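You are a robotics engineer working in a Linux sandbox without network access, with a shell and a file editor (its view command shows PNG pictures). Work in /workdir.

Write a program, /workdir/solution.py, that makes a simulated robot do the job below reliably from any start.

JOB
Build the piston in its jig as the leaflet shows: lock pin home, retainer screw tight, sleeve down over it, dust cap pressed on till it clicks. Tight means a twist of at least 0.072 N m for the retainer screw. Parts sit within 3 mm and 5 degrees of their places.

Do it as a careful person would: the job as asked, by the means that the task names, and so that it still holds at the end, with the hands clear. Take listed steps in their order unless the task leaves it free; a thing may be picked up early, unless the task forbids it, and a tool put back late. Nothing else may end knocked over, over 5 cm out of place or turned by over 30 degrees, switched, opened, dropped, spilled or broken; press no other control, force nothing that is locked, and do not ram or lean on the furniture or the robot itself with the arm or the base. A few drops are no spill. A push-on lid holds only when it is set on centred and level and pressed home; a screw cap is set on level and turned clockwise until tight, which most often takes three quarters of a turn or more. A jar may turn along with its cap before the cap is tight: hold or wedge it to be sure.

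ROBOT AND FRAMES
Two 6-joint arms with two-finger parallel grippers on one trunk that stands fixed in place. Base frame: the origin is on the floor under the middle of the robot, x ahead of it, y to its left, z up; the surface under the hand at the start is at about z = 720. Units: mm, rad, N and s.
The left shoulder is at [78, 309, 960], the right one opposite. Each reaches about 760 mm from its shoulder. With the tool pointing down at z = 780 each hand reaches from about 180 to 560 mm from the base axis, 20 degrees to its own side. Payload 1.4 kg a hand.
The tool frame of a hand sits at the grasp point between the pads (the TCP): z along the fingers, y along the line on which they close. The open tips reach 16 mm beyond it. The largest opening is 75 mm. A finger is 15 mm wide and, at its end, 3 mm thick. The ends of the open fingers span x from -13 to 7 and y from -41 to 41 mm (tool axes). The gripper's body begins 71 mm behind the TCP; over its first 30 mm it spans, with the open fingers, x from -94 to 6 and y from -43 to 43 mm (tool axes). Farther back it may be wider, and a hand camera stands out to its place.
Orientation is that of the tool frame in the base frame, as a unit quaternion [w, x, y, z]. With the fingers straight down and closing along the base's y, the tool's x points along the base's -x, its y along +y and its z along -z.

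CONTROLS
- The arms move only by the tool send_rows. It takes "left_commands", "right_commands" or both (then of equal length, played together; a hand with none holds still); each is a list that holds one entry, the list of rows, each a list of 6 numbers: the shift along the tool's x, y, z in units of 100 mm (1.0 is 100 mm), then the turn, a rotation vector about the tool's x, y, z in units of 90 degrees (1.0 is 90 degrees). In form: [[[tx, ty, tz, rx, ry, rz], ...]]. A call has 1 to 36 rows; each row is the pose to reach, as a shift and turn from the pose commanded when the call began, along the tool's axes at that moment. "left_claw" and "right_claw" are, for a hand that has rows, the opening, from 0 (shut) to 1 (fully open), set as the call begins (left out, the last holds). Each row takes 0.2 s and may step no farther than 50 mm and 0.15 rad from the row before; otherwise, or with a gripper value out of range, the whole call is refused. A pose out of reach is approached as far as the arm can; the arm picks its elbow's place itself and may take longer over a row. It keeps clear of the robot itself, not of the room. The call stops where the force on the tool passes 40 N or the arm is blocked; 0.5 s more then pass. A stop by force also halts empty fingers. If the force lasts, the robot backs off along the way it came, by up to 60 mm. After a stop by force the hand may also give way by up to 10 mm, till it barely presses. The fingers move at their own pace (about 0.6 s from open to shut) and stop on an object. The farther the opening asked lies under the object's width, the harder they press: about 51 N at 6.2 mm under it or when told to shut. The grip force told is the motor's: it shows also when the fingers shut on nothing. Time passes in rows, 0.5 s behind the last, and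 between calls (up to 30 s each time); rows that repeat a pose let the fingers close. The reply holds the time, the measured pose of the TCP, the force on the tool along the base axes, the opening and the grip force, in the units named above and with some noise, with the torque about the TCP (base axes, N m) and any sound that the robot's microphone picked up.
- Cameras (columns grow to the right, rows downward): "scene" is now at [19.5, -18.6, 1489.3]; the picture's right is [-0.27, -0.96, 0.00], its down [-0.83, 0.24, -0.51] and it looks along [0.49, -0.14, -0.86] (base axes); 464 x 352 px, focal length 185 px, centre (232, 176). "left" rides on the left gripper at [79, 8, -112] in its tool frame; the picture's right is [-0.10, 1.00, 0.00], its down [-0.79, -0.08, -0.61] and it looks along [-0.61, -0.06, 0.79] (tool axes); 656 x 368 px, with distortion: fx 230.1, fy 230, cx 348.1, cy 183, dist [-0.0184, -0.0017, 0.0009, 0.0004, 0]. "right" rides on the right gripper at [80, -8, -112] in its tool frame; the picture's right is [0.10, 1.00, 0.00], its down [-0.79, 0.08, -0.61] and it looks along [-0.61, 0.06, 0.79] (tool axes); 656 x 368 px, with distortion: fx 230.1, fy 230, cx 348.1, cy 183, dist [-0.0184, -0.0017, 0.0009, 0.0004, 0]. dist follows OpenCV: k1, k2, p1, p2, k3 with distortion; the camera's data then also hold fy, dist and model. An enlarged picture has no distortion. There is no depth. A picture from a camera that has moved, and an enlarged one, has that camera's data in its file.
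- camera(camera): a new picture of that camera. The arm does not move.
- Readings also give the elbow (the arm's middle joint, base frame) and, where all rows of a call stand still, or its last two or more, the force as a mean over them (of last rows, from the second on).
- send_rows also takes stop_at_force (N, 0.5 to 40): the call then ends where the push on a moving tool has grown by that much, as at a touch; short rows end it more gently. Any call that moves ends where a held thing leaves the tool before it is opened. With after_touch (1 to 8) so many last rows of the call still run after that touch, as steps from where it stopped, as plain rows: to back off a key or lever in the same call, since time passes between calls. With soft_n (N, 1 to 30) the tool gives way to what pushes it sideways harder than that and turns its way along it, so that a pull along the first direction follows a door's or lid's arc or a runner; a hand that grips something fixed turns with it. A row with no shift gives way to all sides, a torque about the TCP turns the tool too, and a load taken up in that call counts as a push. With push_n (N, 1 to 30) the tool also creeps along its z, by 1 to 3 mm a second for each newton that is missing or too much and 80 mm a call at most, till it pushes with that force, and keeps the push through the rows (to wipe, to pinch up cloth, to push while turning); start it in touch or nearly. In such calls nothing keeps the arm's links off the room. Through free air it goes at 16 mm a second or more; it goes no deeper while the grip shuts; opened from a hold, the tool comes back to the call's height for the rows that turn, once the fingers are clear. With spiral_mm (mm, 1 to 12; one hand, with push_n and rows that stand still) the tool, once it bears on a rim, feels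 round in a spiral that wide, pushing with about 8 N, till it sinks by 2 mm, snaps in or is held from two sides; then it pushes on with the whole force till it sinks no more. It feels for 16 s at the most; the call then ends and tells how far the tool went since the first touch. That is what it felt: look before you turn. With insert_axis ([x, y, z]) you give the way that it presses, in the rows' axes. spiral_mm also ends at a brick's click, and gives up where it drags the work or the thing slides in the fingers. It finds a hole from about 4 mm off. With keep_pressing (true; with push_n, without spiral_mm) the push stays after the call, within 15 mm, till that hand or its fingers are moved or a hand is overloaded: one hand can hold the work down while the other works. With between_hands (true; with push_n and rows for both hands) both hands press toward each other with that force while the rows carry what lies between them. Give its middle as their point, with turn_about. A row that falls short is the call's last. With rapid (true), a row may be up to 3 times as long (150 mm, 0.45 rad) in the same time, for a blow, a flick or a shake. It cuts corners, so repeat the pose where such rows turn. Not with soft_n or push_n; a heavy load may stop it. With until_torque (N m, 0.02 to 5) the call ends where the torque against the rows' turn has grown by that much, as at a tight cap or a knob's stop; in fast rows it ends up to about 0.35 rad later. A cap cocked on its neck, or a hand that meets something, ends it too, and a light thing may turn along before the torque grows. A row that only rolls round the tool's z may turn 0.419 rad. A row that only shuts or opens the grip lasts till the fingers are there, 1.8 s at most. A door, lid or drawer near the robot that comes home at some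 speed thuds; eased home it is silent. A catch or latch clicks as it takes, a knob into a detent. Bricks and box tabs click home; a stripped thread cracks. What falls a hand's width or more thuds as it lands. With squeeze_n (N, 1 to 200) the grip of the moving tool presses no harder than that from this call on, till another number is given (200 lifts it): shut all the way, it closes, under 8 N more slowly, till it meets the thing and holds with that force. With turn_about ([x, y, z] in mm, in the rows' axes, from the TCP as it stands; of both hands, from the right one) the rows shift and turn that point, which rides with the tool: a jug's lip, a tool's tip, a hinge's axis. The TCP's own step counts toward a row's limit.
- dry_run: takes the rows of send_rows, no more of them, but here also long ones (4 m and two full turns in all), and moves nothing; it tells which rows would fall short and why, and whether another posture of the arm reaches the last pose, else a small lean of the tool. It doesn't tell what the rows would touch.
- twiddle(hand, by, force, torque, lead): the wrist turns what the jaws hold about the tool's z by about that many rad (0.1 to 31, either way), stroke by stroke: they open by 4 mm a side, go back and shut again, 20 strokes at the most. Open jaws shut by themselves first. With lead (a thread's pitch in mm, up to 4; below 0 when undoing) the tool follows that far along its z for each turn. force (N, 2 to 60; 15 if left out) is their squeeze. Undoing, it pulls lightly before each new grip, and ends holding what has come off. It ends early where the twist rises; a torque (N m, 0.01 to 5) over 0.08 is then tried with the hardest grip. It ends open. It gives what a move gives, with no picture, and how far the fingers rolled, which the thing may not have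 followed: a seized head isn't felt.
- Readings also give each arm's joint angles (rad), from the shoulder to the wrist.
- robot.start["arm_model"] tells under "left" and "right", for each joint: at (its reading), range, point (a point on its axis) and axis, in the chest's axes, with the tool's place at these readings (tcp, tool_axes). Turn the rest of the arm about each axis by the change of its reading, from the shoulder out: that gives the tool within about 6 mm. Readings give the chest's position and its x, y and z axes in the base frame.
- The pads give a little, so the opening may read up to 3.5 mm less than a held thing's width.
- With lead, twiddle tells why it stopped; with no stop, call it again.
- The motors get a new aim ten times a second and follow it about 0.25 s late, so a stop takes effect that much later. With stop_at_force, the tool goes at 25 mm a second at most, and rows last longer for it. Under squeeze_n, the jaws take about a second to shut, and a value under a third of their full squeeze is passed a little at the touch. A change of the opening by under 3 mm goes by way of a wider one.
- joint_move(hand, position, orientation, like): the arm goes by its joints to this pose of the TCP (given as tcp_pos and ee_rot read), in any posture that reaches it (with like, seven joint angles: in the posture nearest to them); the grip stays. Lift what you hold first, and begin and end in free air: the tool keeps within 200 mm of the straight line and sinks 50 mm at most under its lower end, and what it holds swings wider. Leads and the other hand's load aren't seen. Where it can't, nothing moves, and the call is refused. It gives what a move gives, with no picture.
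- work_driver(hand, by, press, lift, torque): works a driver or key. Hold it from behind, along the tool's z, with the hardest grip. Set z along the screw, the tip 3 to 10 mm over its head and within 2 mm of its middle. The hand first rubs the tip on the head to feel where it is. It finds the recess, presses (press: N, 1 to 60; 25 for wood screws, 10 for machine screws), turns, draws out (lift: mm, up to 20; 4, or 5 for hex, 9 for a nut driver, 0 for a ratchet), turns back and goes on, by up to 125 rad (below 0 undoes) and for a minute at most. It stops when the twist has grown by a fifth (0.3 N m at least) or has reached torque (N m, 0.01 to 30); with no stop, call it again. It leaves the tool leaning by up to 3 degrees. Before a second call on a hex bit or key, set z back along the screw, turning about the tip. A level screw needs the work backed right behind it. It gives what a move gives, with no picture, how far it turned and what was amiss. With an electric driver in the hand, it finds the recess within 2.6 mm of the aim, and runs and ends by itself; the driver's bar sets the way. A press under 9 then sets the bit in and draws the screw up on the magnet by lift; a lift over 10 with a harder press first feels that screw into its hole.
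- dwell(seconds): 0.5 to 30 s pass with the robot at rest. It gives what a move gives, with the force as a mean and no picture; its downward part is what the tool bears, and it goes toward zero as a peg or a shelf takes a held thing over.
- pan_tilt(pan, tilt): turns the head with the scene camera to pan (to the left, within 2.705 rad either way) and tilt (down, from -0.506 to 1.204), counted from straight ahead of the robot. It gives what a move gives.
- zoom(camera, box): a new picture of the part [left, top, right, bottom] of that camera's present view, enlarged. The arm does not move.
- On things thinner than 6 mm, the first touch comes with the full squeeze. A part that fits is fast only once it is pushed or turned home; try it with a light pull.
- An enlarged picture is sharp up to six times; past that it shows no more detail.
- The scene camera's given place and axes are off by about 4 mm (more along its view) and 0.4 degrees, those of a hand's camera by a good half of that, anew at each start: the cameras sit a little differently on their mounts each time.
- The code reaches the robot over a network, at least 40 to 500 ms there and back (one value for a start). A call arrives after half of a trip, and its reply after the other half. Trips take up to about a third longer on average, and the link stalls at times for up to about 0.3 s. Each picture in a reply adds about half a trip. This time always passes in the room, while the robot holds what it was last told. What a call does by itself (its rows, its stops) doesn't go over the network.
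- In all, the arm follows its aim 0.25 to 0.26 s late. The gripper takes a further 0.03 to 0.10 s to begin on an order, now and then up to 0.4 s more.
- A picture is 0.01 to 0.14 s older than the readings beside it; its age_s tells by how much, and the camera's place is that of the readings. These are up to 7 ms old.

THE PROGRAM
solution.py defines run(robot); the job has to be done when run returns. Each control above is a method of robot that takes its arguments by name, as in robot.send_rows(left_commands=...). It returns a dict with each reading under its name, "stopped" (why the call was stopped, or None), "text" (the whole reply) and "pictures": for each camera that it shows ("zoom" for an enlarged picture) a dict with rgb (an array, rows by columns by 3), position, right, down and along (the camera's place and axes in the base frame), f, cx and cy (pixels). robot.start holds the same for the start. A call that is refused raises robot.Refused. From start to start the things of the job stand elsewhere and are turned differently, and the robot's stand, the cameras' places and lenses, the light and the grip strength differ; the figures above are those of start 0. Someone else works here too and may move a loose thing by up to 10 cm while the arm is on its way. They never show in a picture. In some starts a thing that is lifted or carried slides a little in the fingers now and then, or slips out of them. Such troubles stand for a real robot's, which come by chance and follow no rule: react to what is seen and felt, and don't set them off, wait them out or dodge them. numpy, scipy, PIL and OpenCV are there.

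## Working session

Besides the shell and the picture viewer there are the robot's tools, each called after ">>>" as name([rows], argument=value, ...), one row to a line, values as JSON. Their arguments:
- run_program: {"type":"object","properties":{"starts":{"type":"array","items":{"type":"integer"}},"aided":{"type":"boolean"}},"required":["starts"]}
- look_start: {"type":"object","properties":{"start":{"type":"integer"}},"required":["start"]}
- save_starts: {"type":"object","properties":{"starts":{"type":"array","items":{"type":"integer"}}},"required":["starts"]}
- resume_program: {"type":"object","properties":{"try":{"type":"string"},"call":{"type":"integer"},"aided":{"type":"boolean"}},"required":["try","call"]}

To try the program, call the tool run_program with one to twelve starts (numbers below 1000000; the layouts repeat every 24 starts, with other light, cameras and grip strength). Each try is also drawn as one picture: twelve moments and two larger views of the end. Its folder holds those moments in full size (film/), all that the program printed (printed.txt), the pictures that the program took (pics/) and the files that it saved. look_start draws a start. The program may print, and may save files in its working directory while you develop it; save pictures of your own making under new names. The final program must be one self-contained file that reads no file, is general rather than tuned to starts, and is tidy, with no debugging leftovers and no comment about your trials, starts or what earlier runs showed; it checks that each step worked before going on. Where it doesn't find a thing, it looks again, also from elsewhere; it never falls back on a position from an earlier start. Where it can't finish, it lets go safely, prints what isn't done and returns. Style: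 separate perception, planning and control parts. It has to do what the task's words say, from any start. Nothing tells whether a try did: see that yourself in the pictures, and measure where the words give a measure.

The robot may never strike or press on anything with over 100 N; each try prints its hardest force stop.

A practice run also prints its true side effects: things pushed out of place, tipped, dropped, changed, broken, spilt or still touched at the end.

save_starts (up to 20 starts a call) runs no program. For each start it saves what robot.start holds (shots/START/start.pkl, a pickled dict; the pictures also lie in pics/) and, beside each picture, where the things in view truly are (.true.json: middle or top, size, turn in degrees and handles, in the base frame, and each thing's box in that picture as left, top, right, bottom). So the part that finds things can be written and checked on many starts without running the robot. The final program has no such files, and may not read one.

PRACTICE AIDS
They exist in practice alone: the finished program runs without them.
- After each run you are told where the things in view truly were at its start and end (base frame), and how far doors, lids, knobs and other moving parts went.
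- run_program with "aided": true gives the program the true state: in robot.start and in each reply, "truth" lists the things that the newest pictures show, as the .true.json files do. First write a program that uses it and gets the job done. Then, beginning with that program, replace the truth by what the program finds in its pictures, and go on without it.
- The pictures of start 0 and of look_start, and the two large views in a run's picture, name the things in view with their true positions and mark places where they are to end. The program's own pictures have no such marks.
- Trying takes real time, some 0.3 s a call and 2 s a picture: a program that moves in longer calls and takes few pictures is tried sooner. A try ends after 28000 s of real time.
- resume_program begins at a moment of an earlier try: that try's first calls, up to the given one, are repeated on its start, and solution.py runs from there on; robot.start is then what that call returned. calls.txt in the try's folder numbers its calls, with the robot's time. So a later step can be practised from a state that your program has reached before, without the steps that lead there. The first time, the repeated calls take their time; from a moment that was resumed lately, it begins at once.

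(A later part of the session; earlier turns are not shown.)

```bash
cd /workdir; cat src/41_grasps.py src/61_handling.py
```

```text
def raised(T, height):
    """The tool's pose moved as straight up as it can be without a step toward either jaw."""
    jaws = T[..., :3, 1]
    return shift(height * unit(Z - jaws[..., 2:] * jaws)) @ T


def askew(T, angle):
    """The tool's pose swung about the upright between its fingertips."""
    return swung(T, place(T, 11 * Z), angle)


class Move:
    """A hand's grasp on a part (the tool in the part's frame), and the pose in which it sets the part down."""

    def __init__(self, part, arm, hold, grasp, goal, cost):
        self.part, self.arm, self.hold, self.grasp, self.goal, self.cost = part, arm, hold, grasp, goal, cost
        self.spare, self.skew, self.seats, self.topples = 15, 0.0, False, False

    @property
    def opening(self):
        return min(OPEN, self.hold.width + self.spare)

    def tool_on(self, T):
        """The tool's pose in which the jaws shut on the part at T."""
        return askew(T @ self.grasp, self.skew)


class GraspPlanner:
    """Chooses hand and grasp so that a part can be both picked up and put where it has to go."""

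    LIFT = 30.0
    # how much wider than the part the jaws open, how far askew they come (degrees), and what that costs
    STYLES = ((18, 0, 0), (11, 0, 1.5), (7, 0, 4), (26, 20, 5), (26, -20, 5), (34, 38, 8), (34, -38, 8))

    def __init__(self, planner):
        self.planner, self.bench = planner, planner.bench
        self.failures = []

    def ease(self, arm, poses, level=6.0):
        """How awkward each of the tool's poses is for the arm; infinite out of reach or down on the table."""
        q = arm.kinematics.solve(poses)
        slack = arm.kinematics.slack(q)
        corners = np.array([[80, 0, -115, 1], [-90, 30, -55, 1], [-90, -30, -55, 1]])
        cost = 0.25 / np.maximum(slack, 0.01) + 0.6 * q[..., 4] ** 2 + 0.1 * q[..., 5] ** 2
        cost += level * poses[..., 2, 1] ** 2 + 0.8 * (1 + poses[..., 2, 2])
        for failed, posture in self.failures:
            cost += 2.5 * (failed is arm) * np.exp(-((q - posture) ** 2).sum(-1) / 0.5 ** 2)
        return np.where((slack > 0.08) & ((poses[..., 2, :] @ corners.T).min(-1) > TABLE + 8), cost, np.inf)

    @staticmethod
    def leverage(poses, seat):
        """How far the soft wrist stands beside the axis of a seat, in units of half the hand's length."""
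        return norm(place(inv(seat) @ poses, [-44, 0, -240])[:, :2], axis=1) / 120

    def with_room(self, arm, cost, poses, opening, needed, but=()):
        """Adds to the costs what it takes to be in these poses with the jaws so far open."""
        cost, some = cost.copy(), np.isfinite(cost)
        if some.any():
            q = arm.model.solve(poses[some], 2)
            room = self.planner.clearance(arm, q, opening, NO_BALLS, but, True)
            cost[some] += np.where(room > needed, 2 / np.maximum(room - needed + 1, 1) + self.planner.risk(arm, q, opening), np.inf)
        return cost

    def pick_costs(self, arm, hold, part, T, spare, skew=0.0):
        if skew and not hold.slim:
            return np.full(len(hold.grasps), np.inf)
        poses, opening = askew(T @ hold.grasps, skew), min(OPEN, hold.width + spare)
        cost = self.with_room(arm, self.ease(arm, poses), poses, opening, 0.3)
        cost = self.with_room(arm, cost, poses, hold.width, 0.3, [part.name])
        for lift in (0.3 * self.LIFT, self.LIFT):
            cost = self.with_room(arm, cost, raised(poses, lift), opening, 0.3)
        some = np.isfinite(cost)
        for lift in (12, 50) * some.any().item():
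            eyes = (raised(poses[some], lift) @ arm.model.mount)[:, :3, 3]
            cost[some] += 2.5 * self.planner.things_hide(eyes, place(T, KINDS[part.name].middle), [part.name])
        return cost

    def seat_costs(self, arm, hold, part, seat):
        skin = place(part.before(seat, part.entry + 14), KINDS[part.name].shape.skin)
        if not hold.seats or any(p.distance(skin).min() < 8 for p in self.bench.prisms([part.name, *self.bench.mounted])):
            return np.full(len(hold.grasps), np.inf)
        poses, above = (part.before(seat, distance) @ hold.grasps for distance in (part.short + hold.early, part.entry + 14))
        cost = (self.ease(arm, poses) + self.ease(arm, above)) / 2
        cost += (0.1 + part.force / 16) * self.leverage(poses, seat) ** 2 + hold.early / 2
        cost = self.with_room(arm, cost, poses, hold.width + 10, 2, [part.name])
        for slip in shift(9 * Z) @ spin(Y, np.array([-5, 5]) * DEG) @ shift(-9 * Z):
            cost += 2 * np.isinf(self.with_room(arm, cost, poses @ slip, hold.width, -1, [part.name]))
        return self.with_room(arm, cost, above, hold.width, 6, [part.name])

    def costs(self, method, part, *arguments):
        return {(arm, hold): method(arm, hold, part, *arguments) for arm in self.planner.arms for hold in part.holds}

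    @staticmethod
    def link(part, first, second, goal):
        """The best move with the costs first at the one end and second at the other."""
        moves = []
        for arm, hold in first:
            total = first[arm, hold] + hold.least_alike(second[arm, hold])
            a = total.argmin()
            b = np.where(hold.alike == hold.alike[a], second[arm, hold], np.inf).argmin()
            moves.append(Move(part, arm, hold, hold.grasps[a], goal @ hold.grasps[b] @ inv(hold.grasps[a]), total[a]))
        return min(moves, key=lambda move: move.cost)

    def best_move(self, part):
        """The move that seats a part or, if that is awkward, lays it out better."""
        seat = self.bench.seat(part)
        seats = self.costs(self.seat_costs, part, seat)
        moves = []
        for spare, skew, penalty in self.STYLES:
            if moves and moves[0].cost < penalty + 9:
                break
            picks = self.costs(self.pick_costs, part, self.bench.poses[part.name], spare, skew * DEG)
            new = [self.link(part, picks, seats, seat)]
            new[0].seats = True
            if min([new[0].cost + penalty] + [move.cost for move in moves]) > 9:
                new += self.lay_outs(part, min(spare, 18), picks, seats)
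            for move in new:
                move.spare, move.skew, move.cost = spare, skew * DEG, move.cost + penalty
            moves = sorted(moves + new, key=lambda move: move.cost)
        return moves[0]

    def choose(self, part):
        """The next move toward seating a part; it may take another part out of the way."""
        bench, move = self.bench, self.best_move(part)
        places = np.array([bench.middle(part.name), part.before(bench.seat(part), part.entry)[:3, 3]])
        for other in PARTS.values():
            if move.cost < 13 or other is part or other.name in bench.mounted or other.name not in bench.poses:
                continue
            if norm(places - bench.middle(other.name), axis=1).min() < 170:
                kept = bench.poses.pop(other.name)
                freed = self.best_move(part).cost
                bench.poses[other.name] = kept
                if freed < min(move.cost - 6, 1e3):
                    picks = self.costs(self.pick_costs, other, kept, 15)
                    asides = self.lay_outs(other, 15, picks, picks)
                    if asides:
                        return min(asides, key=lambda aside: aside.cost)
        if not np.isfinite(move.cost):
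            raise Trouble(f"no hand can get at the {part.name}")
        return move

    def choose_push(self, part, seat):
        """The hand, and the pose of its shut fingers on the part, that push it home with the least strain on the wrist."""
        moves, now = [], self.bench.poses[part.name]
        poses = seat @ part.push.grasps
        for arm in self.planner.arms:
            cost = self.ease(arm, poses, 1.0) + 2 * self.leverage(poses, seat) ** 2
            cost[cost > np.sort(cost)[150]] = np.inf
            cost = self.with_room(arm, cost, poses, 0, 6, [part.name])
            cost = self.with_room(arm, cost, part.before(now, 3) @ part.push.grasps, 0, 2)
            cost = self.with_room(arm, cost, part.before(now, 12) @ part.push.grasps, 0, 6)
            moves.append(Move(part, arm, part.push, part.push.grasps[cost.argmin()], seat, cost.min()))
        move = min(moves, key=lambda move: move.cost)
        if not np.isfinite(move.cost):
            raise Trouble(f"no hand can push the {part.name}")
        return move

    def choose_stroke(self, seat, arms, steps):
        """A hand, and its poses along an easy clockwise stroke about the screw, of up to so many steps of 10 degrees."""
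        headings, best = np.arange(180, -181, -10) * DEG, (-np.inf, None, None)
        for arm in arms:
            toward = bearing(seat[:3, 3] - arm.kinematics.base)
            for grasp in TURNING:
                poses = shift(seat[:3, 3]) @ spin(Z, toward + headings) @ grasp
                cost = self.with_room(arm, self.ease(arm, poses), shift(3 * Z) @ poses, 22, 2, ["screw"])
                cost += 3 * angle_between(grasp[:3, 2], -Z)
                for a, b in itertools.combinations(range(len(poses)), 2):
                    if 3 <= b - a <= steps and (b - a) / 2 - cost[a:b + 1].max() > best[0]:
                        best = (b - a) / 2 - cost[a:b + 1].max(), arm, poses[a:b + 1]
        if best[1] is None:
            raise Trouble("no hand can turn the screw")
        return best[1:]

    def free_spots(self, part, count=6):
        """Spots on the table with room for a part and a hand; later parts keep out of the pin's way to the jig."""
        x, y = grid(np.arange(300, 540, 20.0), np.arange(-300, 301, 20.0))
        spots = np.c_[x, y, np.full(len(x), TABLE + 10)]
        prisms = self.bench.prisms([part.name])
        if part.name not in ("rod", "pin"):
            prisms.append(Prism(self.bench.poses["jig"] @ shift(-150 * X), [150, 80, 50]))
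        room = np.min([prism.distance(spots) for prism in prisms], 0) - KINDS[part.name].radius
        merit, chosen = np.where(room > 12, np.minimum(room, 60) - abs(y) / 15 - abs(x - 400) / 8, -np.inf), []
        while len(chosen) < count and np.isfinite(merit).any():
            chosen.append(spots[merit.argmax()])
            merit[norm(spots - chosen[-1], axis=1) < 75] = -np.inf
        return chosen

    def lay_outs(self, part, spare, picks, seats):
        """Moves to free spots, with the cost of going on from there to the seat added."""
        kind, kept = KINDS[part.name], self.bench.poses[part.name]
        picks = {key: cost for key, cost in picks.items() if np.isfinite(cost).any()}
        seats = {key: cost for key, cost in seats.items() if np.isfinite(cost).any()}
        lays = [(rest, rest) for rest in kind.stable] + [(pose, HERE) for pose in kind.toppling if kept[2, 2] < 0]
        lays = np.array([[kind.lying(pose, spot, heading * DEG) for pose in lay] for spot in self.free_spots(part) for lay in lays
                         for heading in range(0, 360, 30 if abs(lay[0][2, 2]) < 0.99 else 360)])
        if not (picks and seats and len(lays)):
            return []

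        def estimate(costs, poses):
            totals = []
            for (arm, hold), cost in costs.items():
                cost = hold.least_alike(cost)
                some = np.isfinite(cost)
                totals.append((self.ease(arm, poses[:, None] @ hold.grasps[some]) + cost[some]).min(1))
            return np.min(totals, 0)

        moves = []
        for T, rest in lays[np.argsort(estimate(picks, lays[:, 0]) + np.minimum(estimate(seats, lays[:, 1]), 30))[:12]]:
            self.bench.poses[part.name] = T
            move = self.link(part, picks, {key: self.pick_costs(*key, part, T, spare) for key in picks}, T)
            if np.isfinite(move.cost):
                self.bench.poses[part.name] = rest
                again = {key: self.pick_costs(*key, part, rest, 18) for key in seats}
                move.cost += min(self.link(part, seats, again, rest).cost, 30)
                move.topples = not np.allclose(T, rest)
                moves.append(move)
            if len(moves) == 3:
                break
        self.bench.poses[part.name] = kept
        return moves

    def letting_go(self, move, goal):
        """The tool's pose that sets a part down at the goal, or as nearly so as it still can after a slide in the fingers."""
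        arm, kind = move.arm, KINDS[move.part.name]
        tools = between(goal @ inv(arm.grip), goal @ move.grasp, 4)
        tools = shift(np.outer(kind.lowest(goal) - kind.lowest(tools @ arm.grip), Z)) @ tools
        room = np.minimum(self.planner.clearance(arm, arm.model.solve(tools), extra=NO_BALLS, alone=True), 0)
        return shift(min(-room.max(), 8) * Z) @ tools[room.argmax()]
class Handling:
    """Picks parts up and lays them down."""

    SIGHTS = (50, 65, 80, 95, GraspPlanner.LIFT)
    TIPS = 12 * Z

    def __init__(self, cell):
        self.cell, self.bench, self.eyes, self.planner = cell, cell.bench, cell.eyes, cell.planner
        self.move, self.origin = None, None

    def fetch(self, part):
        """Ends with the part in a hand that can seat it; gives that hand's move."""
        for _ in range(7):
            move = self.approach(part)
            self.pick_up(move)
            if move.seats:
                return move
            self.lay_down(move, move.goal)
            if move.topples:
                self.eyes.forget(move.part.name)
        raise Trouble(f"the {part.name} does not come to lie so that it can be taken")

    def approach(self, part):
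        """Chooses a move and looks at its part from above, until the look bears the choice out."""
        for _ in range(5):
            if part.name not in self.bench.poses:
                self.cell.search(part.name)
            move = self.cell.grasps.choose(part)
            arm, name = move.arm, move.part.name
            believed = move.tool_on(self.bench.poses[name])
            self.hover(arm, believed, move.opening)
            if not self.eyes.examine(arm, name):
                self.eyes.forget(name)
                self.cell.search(name)
                continue
            change = untwist(inv(believed) @ move.tool_on(self.bench.poses[name]))
            if norm(change[:3]) < 12 and norm(change[3:]) < 6 * DEG:
                return move
        raise Trouble(f"the {part.name} is not to be found")

    def hover(self, arm, T, least):
        """Brings a hand over the pose T, with the jaws wide open for a free view if there is room for that."""
        self.cell.park(arm.other)
        above = arm.model.solve(np.array([raised(T, height) for height in self.SIGHTS]))
        opening = OPEN if self.planner.clearance(arm, above[:-1], OPEN).max() > 7 else least
        if abs(arm.width - opening) > 3:
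            arm.set_jaws(opening)
        self.cell.go(arm, above[np.minimum(self.planner.clearance(arm, above), 7).argmax()])

    def reach_in(self, move, T):
        """Brings the open fingers round a part; where a straight move misses, one joint alone carries them in."""
        arm, hold = move.arm, move.hold
        way = unit(T[:3, 3] - raised(T, 1)[:3, 3])
        lead, rate = arm.lead_joint(self.TIPS, way)
        arc = arm.reach_for(T) - np.outer(np.linspace(0, 13, 7), np.eye(6)[lead] * rate)
        room, blocked = self.planner.clearance(arm, arc, extra=NO_BALLS, alone=True), 0
        for attempt in range(7):
            if attempt:
                arm.line(raised(T, 14), 40)
            if attempt and room.min() > -0.3 and room[-1] > 4:
                arm.line_up(T, self.TIPS, way, 13, (hold.leeway / 2, 2 * DEG))
                arm.advance(T, self.TIPS, way, -3, free=True)
            else:
                arm.line(raised(T, 1), 30)
            for _ in range(2):
                if arm.behind(T, self.TIPS, way) > 1:
                    arm.advance(T, self.TIPS, way, -0.3)
            left = arm.behind(T, self.TIPS, way)
            miss = place(T, self.TIPS) - place(arm.tool, self.TIPS) - np.clip(left, 0, hold.grounded) * way
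            if norm(miss) < hold.leeway * (1 + 0.12 * attempt):
                return
            blocked += left > hold.grounded + hold.leeway + 1.5
            if blocked == 3:
                break
        raise Trouble(f"the fingers do not get round the {move.part.name}")

    def pick_up(self, move):
        arm, name = move.arm, move.part.name
        T = move.tool_on(self.bench.poses[name])
        arm.line(raised(T, GraspPlanner.LIFT), opening=move.opening)
        arm.line(raised(T, 12), 40)
        self.eyes.refine(arm, name)
        T = move.tool_on(self.bench.poses[name])
        self.reach_in(move, T)
        arm.set_jaws(0, squeeze_n=move.part.squeeze)
        if not -4.5 < arm.width - move.hold.width < 2.5:
            self.let_go(arm, move.opening)
            raise Trouble(f"the fingers did not shut on the {name} as they should")
        del self.bench.poses[name]
        self.move, self.origin = move, T @ inv(move.grasp)
        grip = inv(arm.tool) @ self.origin
        arm.load, arm.grip = name, shift(-place(grip @ move.grasp, self.TIPS) * Y) @ grip
        arm.line(shift(GraspPlanner.LIFT * Z) @ arm.tool, 40, False)
        self.eyes.check_grip(arm)

    def let_go(self, arm, opening):
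        """Opens the fingers and draws them away from what they held."""
        arm.relax()
        if arm.load:
            self.bench.poses[arm.load] = arm.tool @ arm.grip
        arm.load = None
        arm.set_jaws(opening)
        arm.line(raised(arm.tool, GraspPlanner.LIFT + 10), 40, False)

    def lay_down(self, move, goal):
        arm, grasps = move.arm, self.cell.grasps
        self.cell.go(arm, arm.reach_for(shift(grasps.LIFT * Z) @ grasps.letting_go(move, goal)), 150)
        self.eyes.check_grip(arm)
        arm.line(shift(-Z) @ grasps.letting_go(move, goal), 30, False)
        self.let_go(arm, min(move.opening, move.hold.width + 18))
        self.bench.poses[move.part.name] = goal

    def free_hands(self):
        """Puts back what a hand holds, and draws the hands away from the things; gives where a lost part fell."""
        fell = None
        for arm in self.cell.arms:
            arm.reserved = []
            if arm.load and arm.is_empty:
                fell = place(arm.tool @ arm.grip, KINDS[arm.load].middle)
                self.eyes.last_seen[arm.load] = np.r_[fell[:2], TABLE]
                arm.load = None
            if arm.load and self.planner.clearance(arm, arm.posture)[0] > -1:
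                self.lay_down(self.move, self.origin)
            elif arm.load or self.planner.clearance(arm, arm.posture)[0] < 5:
                self.let_go(arm, arm.width + 12 * bool(arm.load or not arm.is_empty))
        return fell
```

```bash
cd /workdir; cat src/60_cell.py src/62_fitting.py src/70_job.py
```

```text
class Cell:
    """The robot at its bench: what it knows, and the moves that all steps share."""

    def __init__(self, robot):
        self.bench = Bench()
        self.arms = [Arm(robot, side) for side in ("left", "right")]
        self.arms[0].other, self.arms[1].other = self.arms[::-1]
        self.eyes = Eyes(robot, self.bench, self.arms)
        self.planner = Planner(self.bench, self.arms)
        self.grasps = GraspPlanner(self.planner)

    def parking(self, arm):
        return arm.kinematics.solve(shift([250, np.copysign(450, arm.kinematics.base[1]), 990]) @ DOWN)

    def go(self, arm, q, speed=220.0):
        if norm((q - arm.posture) * LEVERS) > 3:
            arm.follow(self.planner.route(arm, q), speed)

    def park(self, arm):
        if norm((self.parking(arm) - arm.posture) * LEVERS) > 40:
            self.go(arm, self.parking(arm), 260)

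    def park_both(self):
        for arm in sorted(self.arms, key=lambda arm: -arm.tool[2, 3]):
            self.park(arm)

    def watch(self, arm, target, but):
        """Brings a hand to where it sees the target; gives a list with that hand, or an empty one."""
        for _ in range(2):
            q = self.planner.lookout(arm, target, but)
            with contextlib.suppress(NoWay):
                if q is not None:
                    self.go(arm, q)
                    return [arm]
        return []

    def wake(self):
        """Finds the things, and learns where the hands truly are."""
        for arm in self.arms:
            arm.jump(self.parking(arm))
            arm.open_wide()
            self.eyes.fit_mount(arm)
        for pan in (0.0, -0.15, 0.15):
            self.eyes.face_bench(pan)
            self.eyes.survey()
            if all(name in self.bench.poses for name in ("jig", "driver")):
                break
        if "jig" not in self.bench.poses:
            raise Trouble("the jig is not to be found")
        jig = self.bench.poses["jig"]
        self.bench.poses["jig"] = shift([*jig[:2, 3], TABLE]) @ spin(Z, bearing(jig[:3, 0]))
        for arm in self.arms:
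            self.calibrate(arm)
            self.park(arm)

    def calibrate(self, arm, count=8):
        """Shows the jig to a hand's camera from postures that differ as much as they can."""
        target = place(self.bench.poses["jig"], 45 * Z)
        sights = arm.model.sights
        for _ in range(3 * count):
            if len(sights) >= count:
                return
            first = len(sights) < 2
            q, eyes = self.planner.viewpoints(arm, target, (250, 330) if first else (190, 280), 58 if first else 40, but=["jig"])
            way = unit(eyes - target)
            q = q[(way[:, 2] > 0.35) & (way[:, 2] < 0.9) & (way[:, 0] < 0.3)]
            apart = norm((q[:, None] - ([s[0] for s in sights] or [arm.posture])) * [1.5, 1, 1, 1, 1, 0.6], axis=2).min(1)
            order = np.argsort(-apart if sights else apart)
            with contextlib.suppress(Trouble):
                if len(order):
                    arm.follow(self.planner.route(arm, q[self.planner.random.choice(order[:4])], 55 if first else 30), 260)
                    self.eyes.sight_jig(arm, (45, 28, 20, 14)[min(len(sights), 3)])
        raise Trouble(f"the {arm.side} camera does not make out the jig")

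    def overlook(self, target, distances, slope, but=()):
        """Brings a hand over a spot on the table; gives that hand, if one can get there."""
        arm, q = self.planner.overlook(target, distances, slope, but)
        with contextlib.suppress(NoWay):
            if arm:
                self.park(arm.other)
                arm.open_wide()
                self.go(arm, q)
                return arm
        return None

    def search(self, name):
        """Looks for a loose part with the head's camera, then with the hands', first where the head cannot see."""
        bench, eyes = self.bench, self.eyes
        self.park_both()
        view = eyes.survey_again()
        eyes.mark_unchanged(view, name)
        if self.follow_up(name, eyes.likely_poses(view, name)[:4]):
            return
        x, y = grid(*(np.arange(low, high, 20.0) for low, high in AREA.T))
        spots = np.c_[x, y, np.full(len(x), TABLE + 8)]
        near = norm(spots[:, None] - spots[::3], axis=2) < 90
        chance = np.where(view.screened(spots), 10.0, 1.0) * (np.min([p.distance(spots + 5 * Z) for p in bench.prisms()], 0) > 0)
        chance *= 1 + 19 * (norm(spots - eyes.last_seen.get(name, 0), axis=1) < 160)
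        for _ in range(9):
            around = near[:, (chance @ near).argmax()]
            target = np.average(spots[around], 0, chance[around] + 1e-9)
            chance[around] *= 0.5
            arm = self.overlook(target, (220, 330), 90 * DEG)
            if arm:
                view = eyes.look(arm, target, 130)
                chance[view.inside(view.project(spots), 30) & ~view.screened(spots) & (norm(spots - target, axis=1) < 150)] *= 0.05
                eyes.mark_known(view, name)
                if self.follow_up(name, eyes.likely_poses(view, name)[:1]):
                    return
        raise Trouble(f"the {name} is not to be found")

    def follow_up(self, name, poses):
        """Takes a close look at each place where a part may lie; gives whether it was found."""
        for T in poses:
            self.bench.poses[name] = T
            arm = self.overlook(self.bench.middle(name), (170, 240), 62 * DEG, [name])
            if arm and self.eyes.examine(arm, name, fallen=True):
                return True
            self.eyes.forget(name, refuted=True)
        return False
class Insertion:
    """Sets the part that a hand holds into its seat, up to where the fingers have to let go."""

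    GAP = 5.5

    def __init__(self, cell, move):
        self.cell, self.arm, self.part = cell, move.arm, move.part
        self.turn = inv(cell.bench.seat(move.part)) @ move.goal
        self.way = move.goal[:3, :3] @ move.part.inward
        self.observers = []

    def tool_at(self, distance):
        return self.part.before(self.cell.bench.seat(self.part) @ self.turn, distance) @ inv(self.arm.grip)

    @property
    def tip(self):
        return place(self.arm.grip, self.part.tip)

    @property
    def short(self):
        return self.part.let_go_at(self.arm.grip)

    @property
    def left(self):
        """How far the part still has to go."""
        return self.arm.behind(self.tool_at(0), self.tip, self.way)

    @property
    def aside(self):
        """How far its tip is beside the seat's axis."""
        return norm(np.cross(place(self.tool_at(0), self.tip) - place(self.arm.tool, self.tip), self.way))

    def has_entered(self):
        entry = self.part.entry
        return self.left < max(entry - min(2, entry / 4), min(self.short + 1.2, entry - 0.3)) and self.aside < 3 + entry / 20

    def measure(self):
        cell, arm = self.cell, self.arm
        cell.eyes.measure(arm, self.observers, self.part)
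        if cell.planner.clearance(arm, arm.reach_for(self.tool_at(self.short)), extra=NO_BALLS, alone=True)[0] < -1.5:
            raise Trouble(f"the {self.part.name} has turned too far in the fingers")
        if self.short > self.part.entry - 0.7 and not self.has_entered():
            raise Trouble(f"the {self.part.name} sits too deep in the fingers")

    def carry_out(self):
        """Gives the hands that then see the part."""
        cell, arm, part = self.cell, self.arm, self.part
        if not self.has_entered():
            cell.go(arm, arm.reach_for(self.tool_at(part.entry + 14)), 150)
        for attempt in range(7):
            if attempt % 2 == 0:
                arm.reserved = [arm.reach_for(self.tool_at(part.short))]
                self.observers = cell.watch(arm.other, place(self.tool_at(part.entry + 3), self.tip), [part.on])
                arm.reserved = []
            if not self.has_entered():
                self.enter()
            if self.work_in():
                return [arm, *self.observers]
            self.withdraw()
        raise Trouble(f"the {part.name} does not go in")

    def work_in(self):
        """Feeds the part on as long as it is seen to be on its way in; gives whether the fingers may let go."""
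        arm, part = self.arm, self.part
        hopeful = self.has_entered()
        for _ in range(3):
            before = self.left
            if hopeful:
                arm.feed(self.tool_at(self.short), self.tip, self.way, part.force)
            stuck = hopeful and self.left > max(before - 0.5, self.short + 1)
            arm.relax()
            self.measure()
            if self.left < self.short + part.slack and (self.has_entered() or self.aside < part.tolerance[0]):
                return True
            hopeful = self.has_entered() or self.left < part.entry + 1.5 and self.aside < 2.5 * part.tolerance[0]
            if stuck or not hopeful:
                break
        return False

    def enter(self):
        arm, part = self.arm, self.part
        for content in (1, 1.4, 1.8, 2.2):
            self.measure()
            if not arm.line_up(self.tool_at(max(part.entry - 0.7, self.short)), self.tip, self.way, self.GAP, part.tolerance, content):
                break
        for beyond in (1.0, 3.0):
            if not self.has_entered():
                arm.advance(self.tool_at(max(part.entry - 4, self.short)), self.tip, self.way, beyond)

    def withdraw(self):
        arm, part = self.arm, self.part
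        if self.left < part.entry - 4:
            arm.feed(self.tool_at(part.entry - 4), self.tip, -self.way, part.force, enough=3.0)
        arm.relax()
        arm.line(self.tool_at(part.entry + self.GAP + 4), 30, False)


def push_home(cell, part, limit, beyond):
    """Pushes a part into its seat with shut fingers, with up to that force or till it clicks; gives the hand."""
    now = cell.bench.poses[part.name]
    seat = now @ shift(part.inward * cell.bench.misfit(part)[0])
    move = cell.grasps.choose_push(part, seat)
    arm, way, tips = move.arm, seat[:3, :3] @ part.inward, place(inv(move.grasp), part.shown)
    cell.park(arm.other)
    arm.set_jaws(0, squeeze_n=25)
    cell.go(arm, arm.reach_for(part.before(now, 12) @ move.grasp), 150)
    cell.eyes.set_true(arm)
    arm.line_up(now @ move.grasp, tips, way, 8, (1.2, 2 * DEG))
    arm.feed(part.before(seat, -beyond) @ move.grasp, tips, way, limit, 6.0, until_click=True)
    arm.relax()
    arm.line(part.before(seat, 25) @ move.grasp, 40, False)
    return arm


class Tightening:
    """Turns the screw home with the fingertips, stroke by stroke; they slide on its head before harm is done."""

    SQUEEZE, OPENING = 46, 21.0
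    FREE_TWIST, TIGHT_TWIST = 0.06, 0.06

    def __init__(self, cell):
        self.cell = cell
        self.seat = shift(cell.bench.seat(PARTS["screw"])[:3, 3])
        self.axis = cell.bench.poses["jig"][:3, 3]
        self.arm, long = cell.grasps.choose_stroke(self.seat, cell.arms, 14)
        short = cell.grasps.choose_stroke(self.seat, [self.arm], 6)[1]
        self.long, self.short = inv(self.seat) @ long, inv(self.seat) @ short
        self.drift = np.zeros(3)

    def carry_out(self):
        """Gives the hand, once three of the last four strokes have met the twist of a tight screw."""
        cell, arm = self.cell, self.arm
        cell.park(arm.other)
        arm.set_jaws(self.OPENING)
        cell.go(arm, arm.reach_for(shift(25 * Z) @ self.seat @ self.long[0]), 150)
        stroke, free, tight, missed = self.long, [self.FREE_TWIST] * 2, [], 0
        arm.line(shift(7 * Z) @ self.seat @ stroke[0], 40)
        for _ in range(60):
            self.seat = cell.eyes.gauge_stack([arm])
            met = self.turn(stroke)
            missed = missed + 1 if met is None else 0
            if met is not None:
                tight.append(met > np.median(free) + self.TIGHT_TWIST)
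                free += [met] * (not tight[-1])
            if missed == 3 or sum(tight[-4:]) >= 3:
                break
            stroke = self.short if missed or any(tight[-2:]) else self.long
            self.hover_to(self.seat @ stroke[0])
        arm.line(shift(30 * Z) @ arm.tool, 40, False)
        if sum(tight[-4:]) < 3:
            raise Trouble("the screw does not come tight")
        return arm

    def hover_to(self, T):
        """Takes the open fingers round the screw's head to just over a pose."""
        now, axis = self.arm.tool, self.seat[:3, 3]
        poses = between(now, T, 12)
        tips = place(inv(T), axis)
        poses[:, :3, 3] = axis + 5 * Z - poses[:, :3, :3] @ tips
        self.arm.follow(self.arm.reach_for(poses), 280)

    def turn(self, stroke):
        """One stroke, which ends on the jig's axis. Gives the twist at its end, or None if the fingers lost the head."""
        arm, poses, level = self.arm, self.seat @ stroke, np.array([1, 1, 0])
        tips = place(inv(poses[0]), self.seat[:3, 3])
        arm.line_up(poses[0], tips, -Z, 4, (1.2, 3 * DEG))
        for beyond in (0.8, 1.5):
            if arm.behind(poses[0], tips, -Z) > 1.2:
                arm.advance(poses[0], tips, -Z, beyond)
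        share = np.arange(len(poses))[:, None] / (len(self.long) - 1)
        way = (self.axis - self.seat[:3, 3]) * level - self.drift
        met = None
        with contextlib.suppress(Stopped):
            arm.set_jaws(0, squeeze_n=self.SQUEEZE)
            if 6.2 < arm.width < 9.8:
                ways = arm.follow(arm.reach_for(shift(share * way) @ poses), 220, False, press=-2 * Z)
                self.drift += 0.4 * (place(arm.tool, tips) - self.axis) * level * (stroke is self.long)
                met = -arm.twist_felt(tips, ways) if arm.width > 5.5 else None
        arm.set_jaws(self.OPENING)
        return met
# ======================================================================================================
# The job
# ======================================================================================================

class Job:
    """Mounts the parts one after the other, and looks after each try whether it worked."""

    TRIES = 8

    def __init__(self, robot):
        self.cell = Cell(robot)
        self.bench, self.eyes = self.cell.bench, self.cell.eyes
        self.handling = Handling(self.cell)
        self.troubles = (Trouble, robot.Refused)
        self.screw_is_tight = False
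        self.finishes = {"pin": self.push_pin, "screw": self.tighten_screw, "cap": self.press_cap}

    def mount(self, part):
        upset = False
        for arm in self.cell.arms:
            arm.clicked = False
        for _ in range(self.TRIES):
            try:
                if upset:
                    self.recover(part)
                upset = False
                if self.work_on(part):
                    self.bench.mount(part)
                    return
            except self.troubles as trouble:
                print(f"{part.name}: {trouble}")
                self.cell.grasps.failures += [(arm, arm.posture) for arm in self.cell.arms]
                upset = True
        raise Trouble(f"the {part.name} is not home after {self.TRIES} tries")

    def work_on(self, part):
        """Does what is still to be done for a part; gives whether it is then home."""
        finish = self.finishes.get(part.name)
        if not (self.bench.has_entered(part) if finish else self.bench.is_home(part)):
            move = self.handling.fetch(part)
            arms = Insertion(self.cell, move).carry_out()
            self.handling.let_go(move.arm, move.hold.width + 10)
            self.eyes.inspect(arms, part)
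        if finish and not (self.bench.has_entered(part) and finish(part)):
            return False
        return self.bench.is_home(part)

    def recover(self, part):
        """Frees the hands, and looks at the seat if the part may be there; elsewhere it has to be looked for."""
        fell, seat = self.handling.free_hands(), self.bench.seat(part)
        if fell is not None and norm(np.cross(fell - seat[:3, 3], seat[:3, 2])) < 25:
            self.bench.poses[part.name] = seat
        if self.bench.misfit(part)[1] < 25 and self.bench.misfit(part)[0] < part.entry + 20:
            self.look_at(part, [])
        else:
            self.eyes.forget(part.name)

    def look_at(self, part, arms):
        """Measures a part at its seat with the given hands, where they are, and with the others from the side."""
        target = place(self.bench.poses[part.name], part.shown / 2)
        for arm in [arm for arm in self.cell.arms if arm not in arms]:
            arms = arms + self.cell.watch(arm, target, [part.name, part.on])
        self.eyes.inspect(arms, part)

    def push_pin(self, part):
        if not self.bench.is_home(part):
            self.look_at(part, [push_home(self.cell, part, 5, 2.5)])
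        return True

    def tighten_screw(self, part):
        if not self.screw_is_tight:
            arm = Tightening(self.cell).carry_out()
            self.screw_is_tight = True
            self.look_at(part, [arm])
        return True

    def press_cap(self, part):
        if not any(arm.clicked for arm in self.cell.arms):
            self.look_at(part, [push_home(self.cell, part, 22, 8)])
        return any(arm.clicked for arm in self.cell.arms)

    def withdraw(self):
        """Leaves the bench with empty hands."""
        for step in (self.handling.free_hands, self.handling.free_hands, self.cell.park_both):
            try:
                step()
            except self.troubles as trouble:
                print(f"While drawing the hands back: {trouble}")


def run(robot):
    job = Job(robot)
    try:
        job.cell.wake()
        for part in PARTS.values():
            job.mount(part)
    except job.troubles as trouble:
        print(f"Giving up: {trouble}")
    job.withdraw()
    missing = [name for name in PARTS if name not in job.bench.mounted]
    print(f"Not done: {', '.join(missing)}" if missing else "The piston is built.")
```

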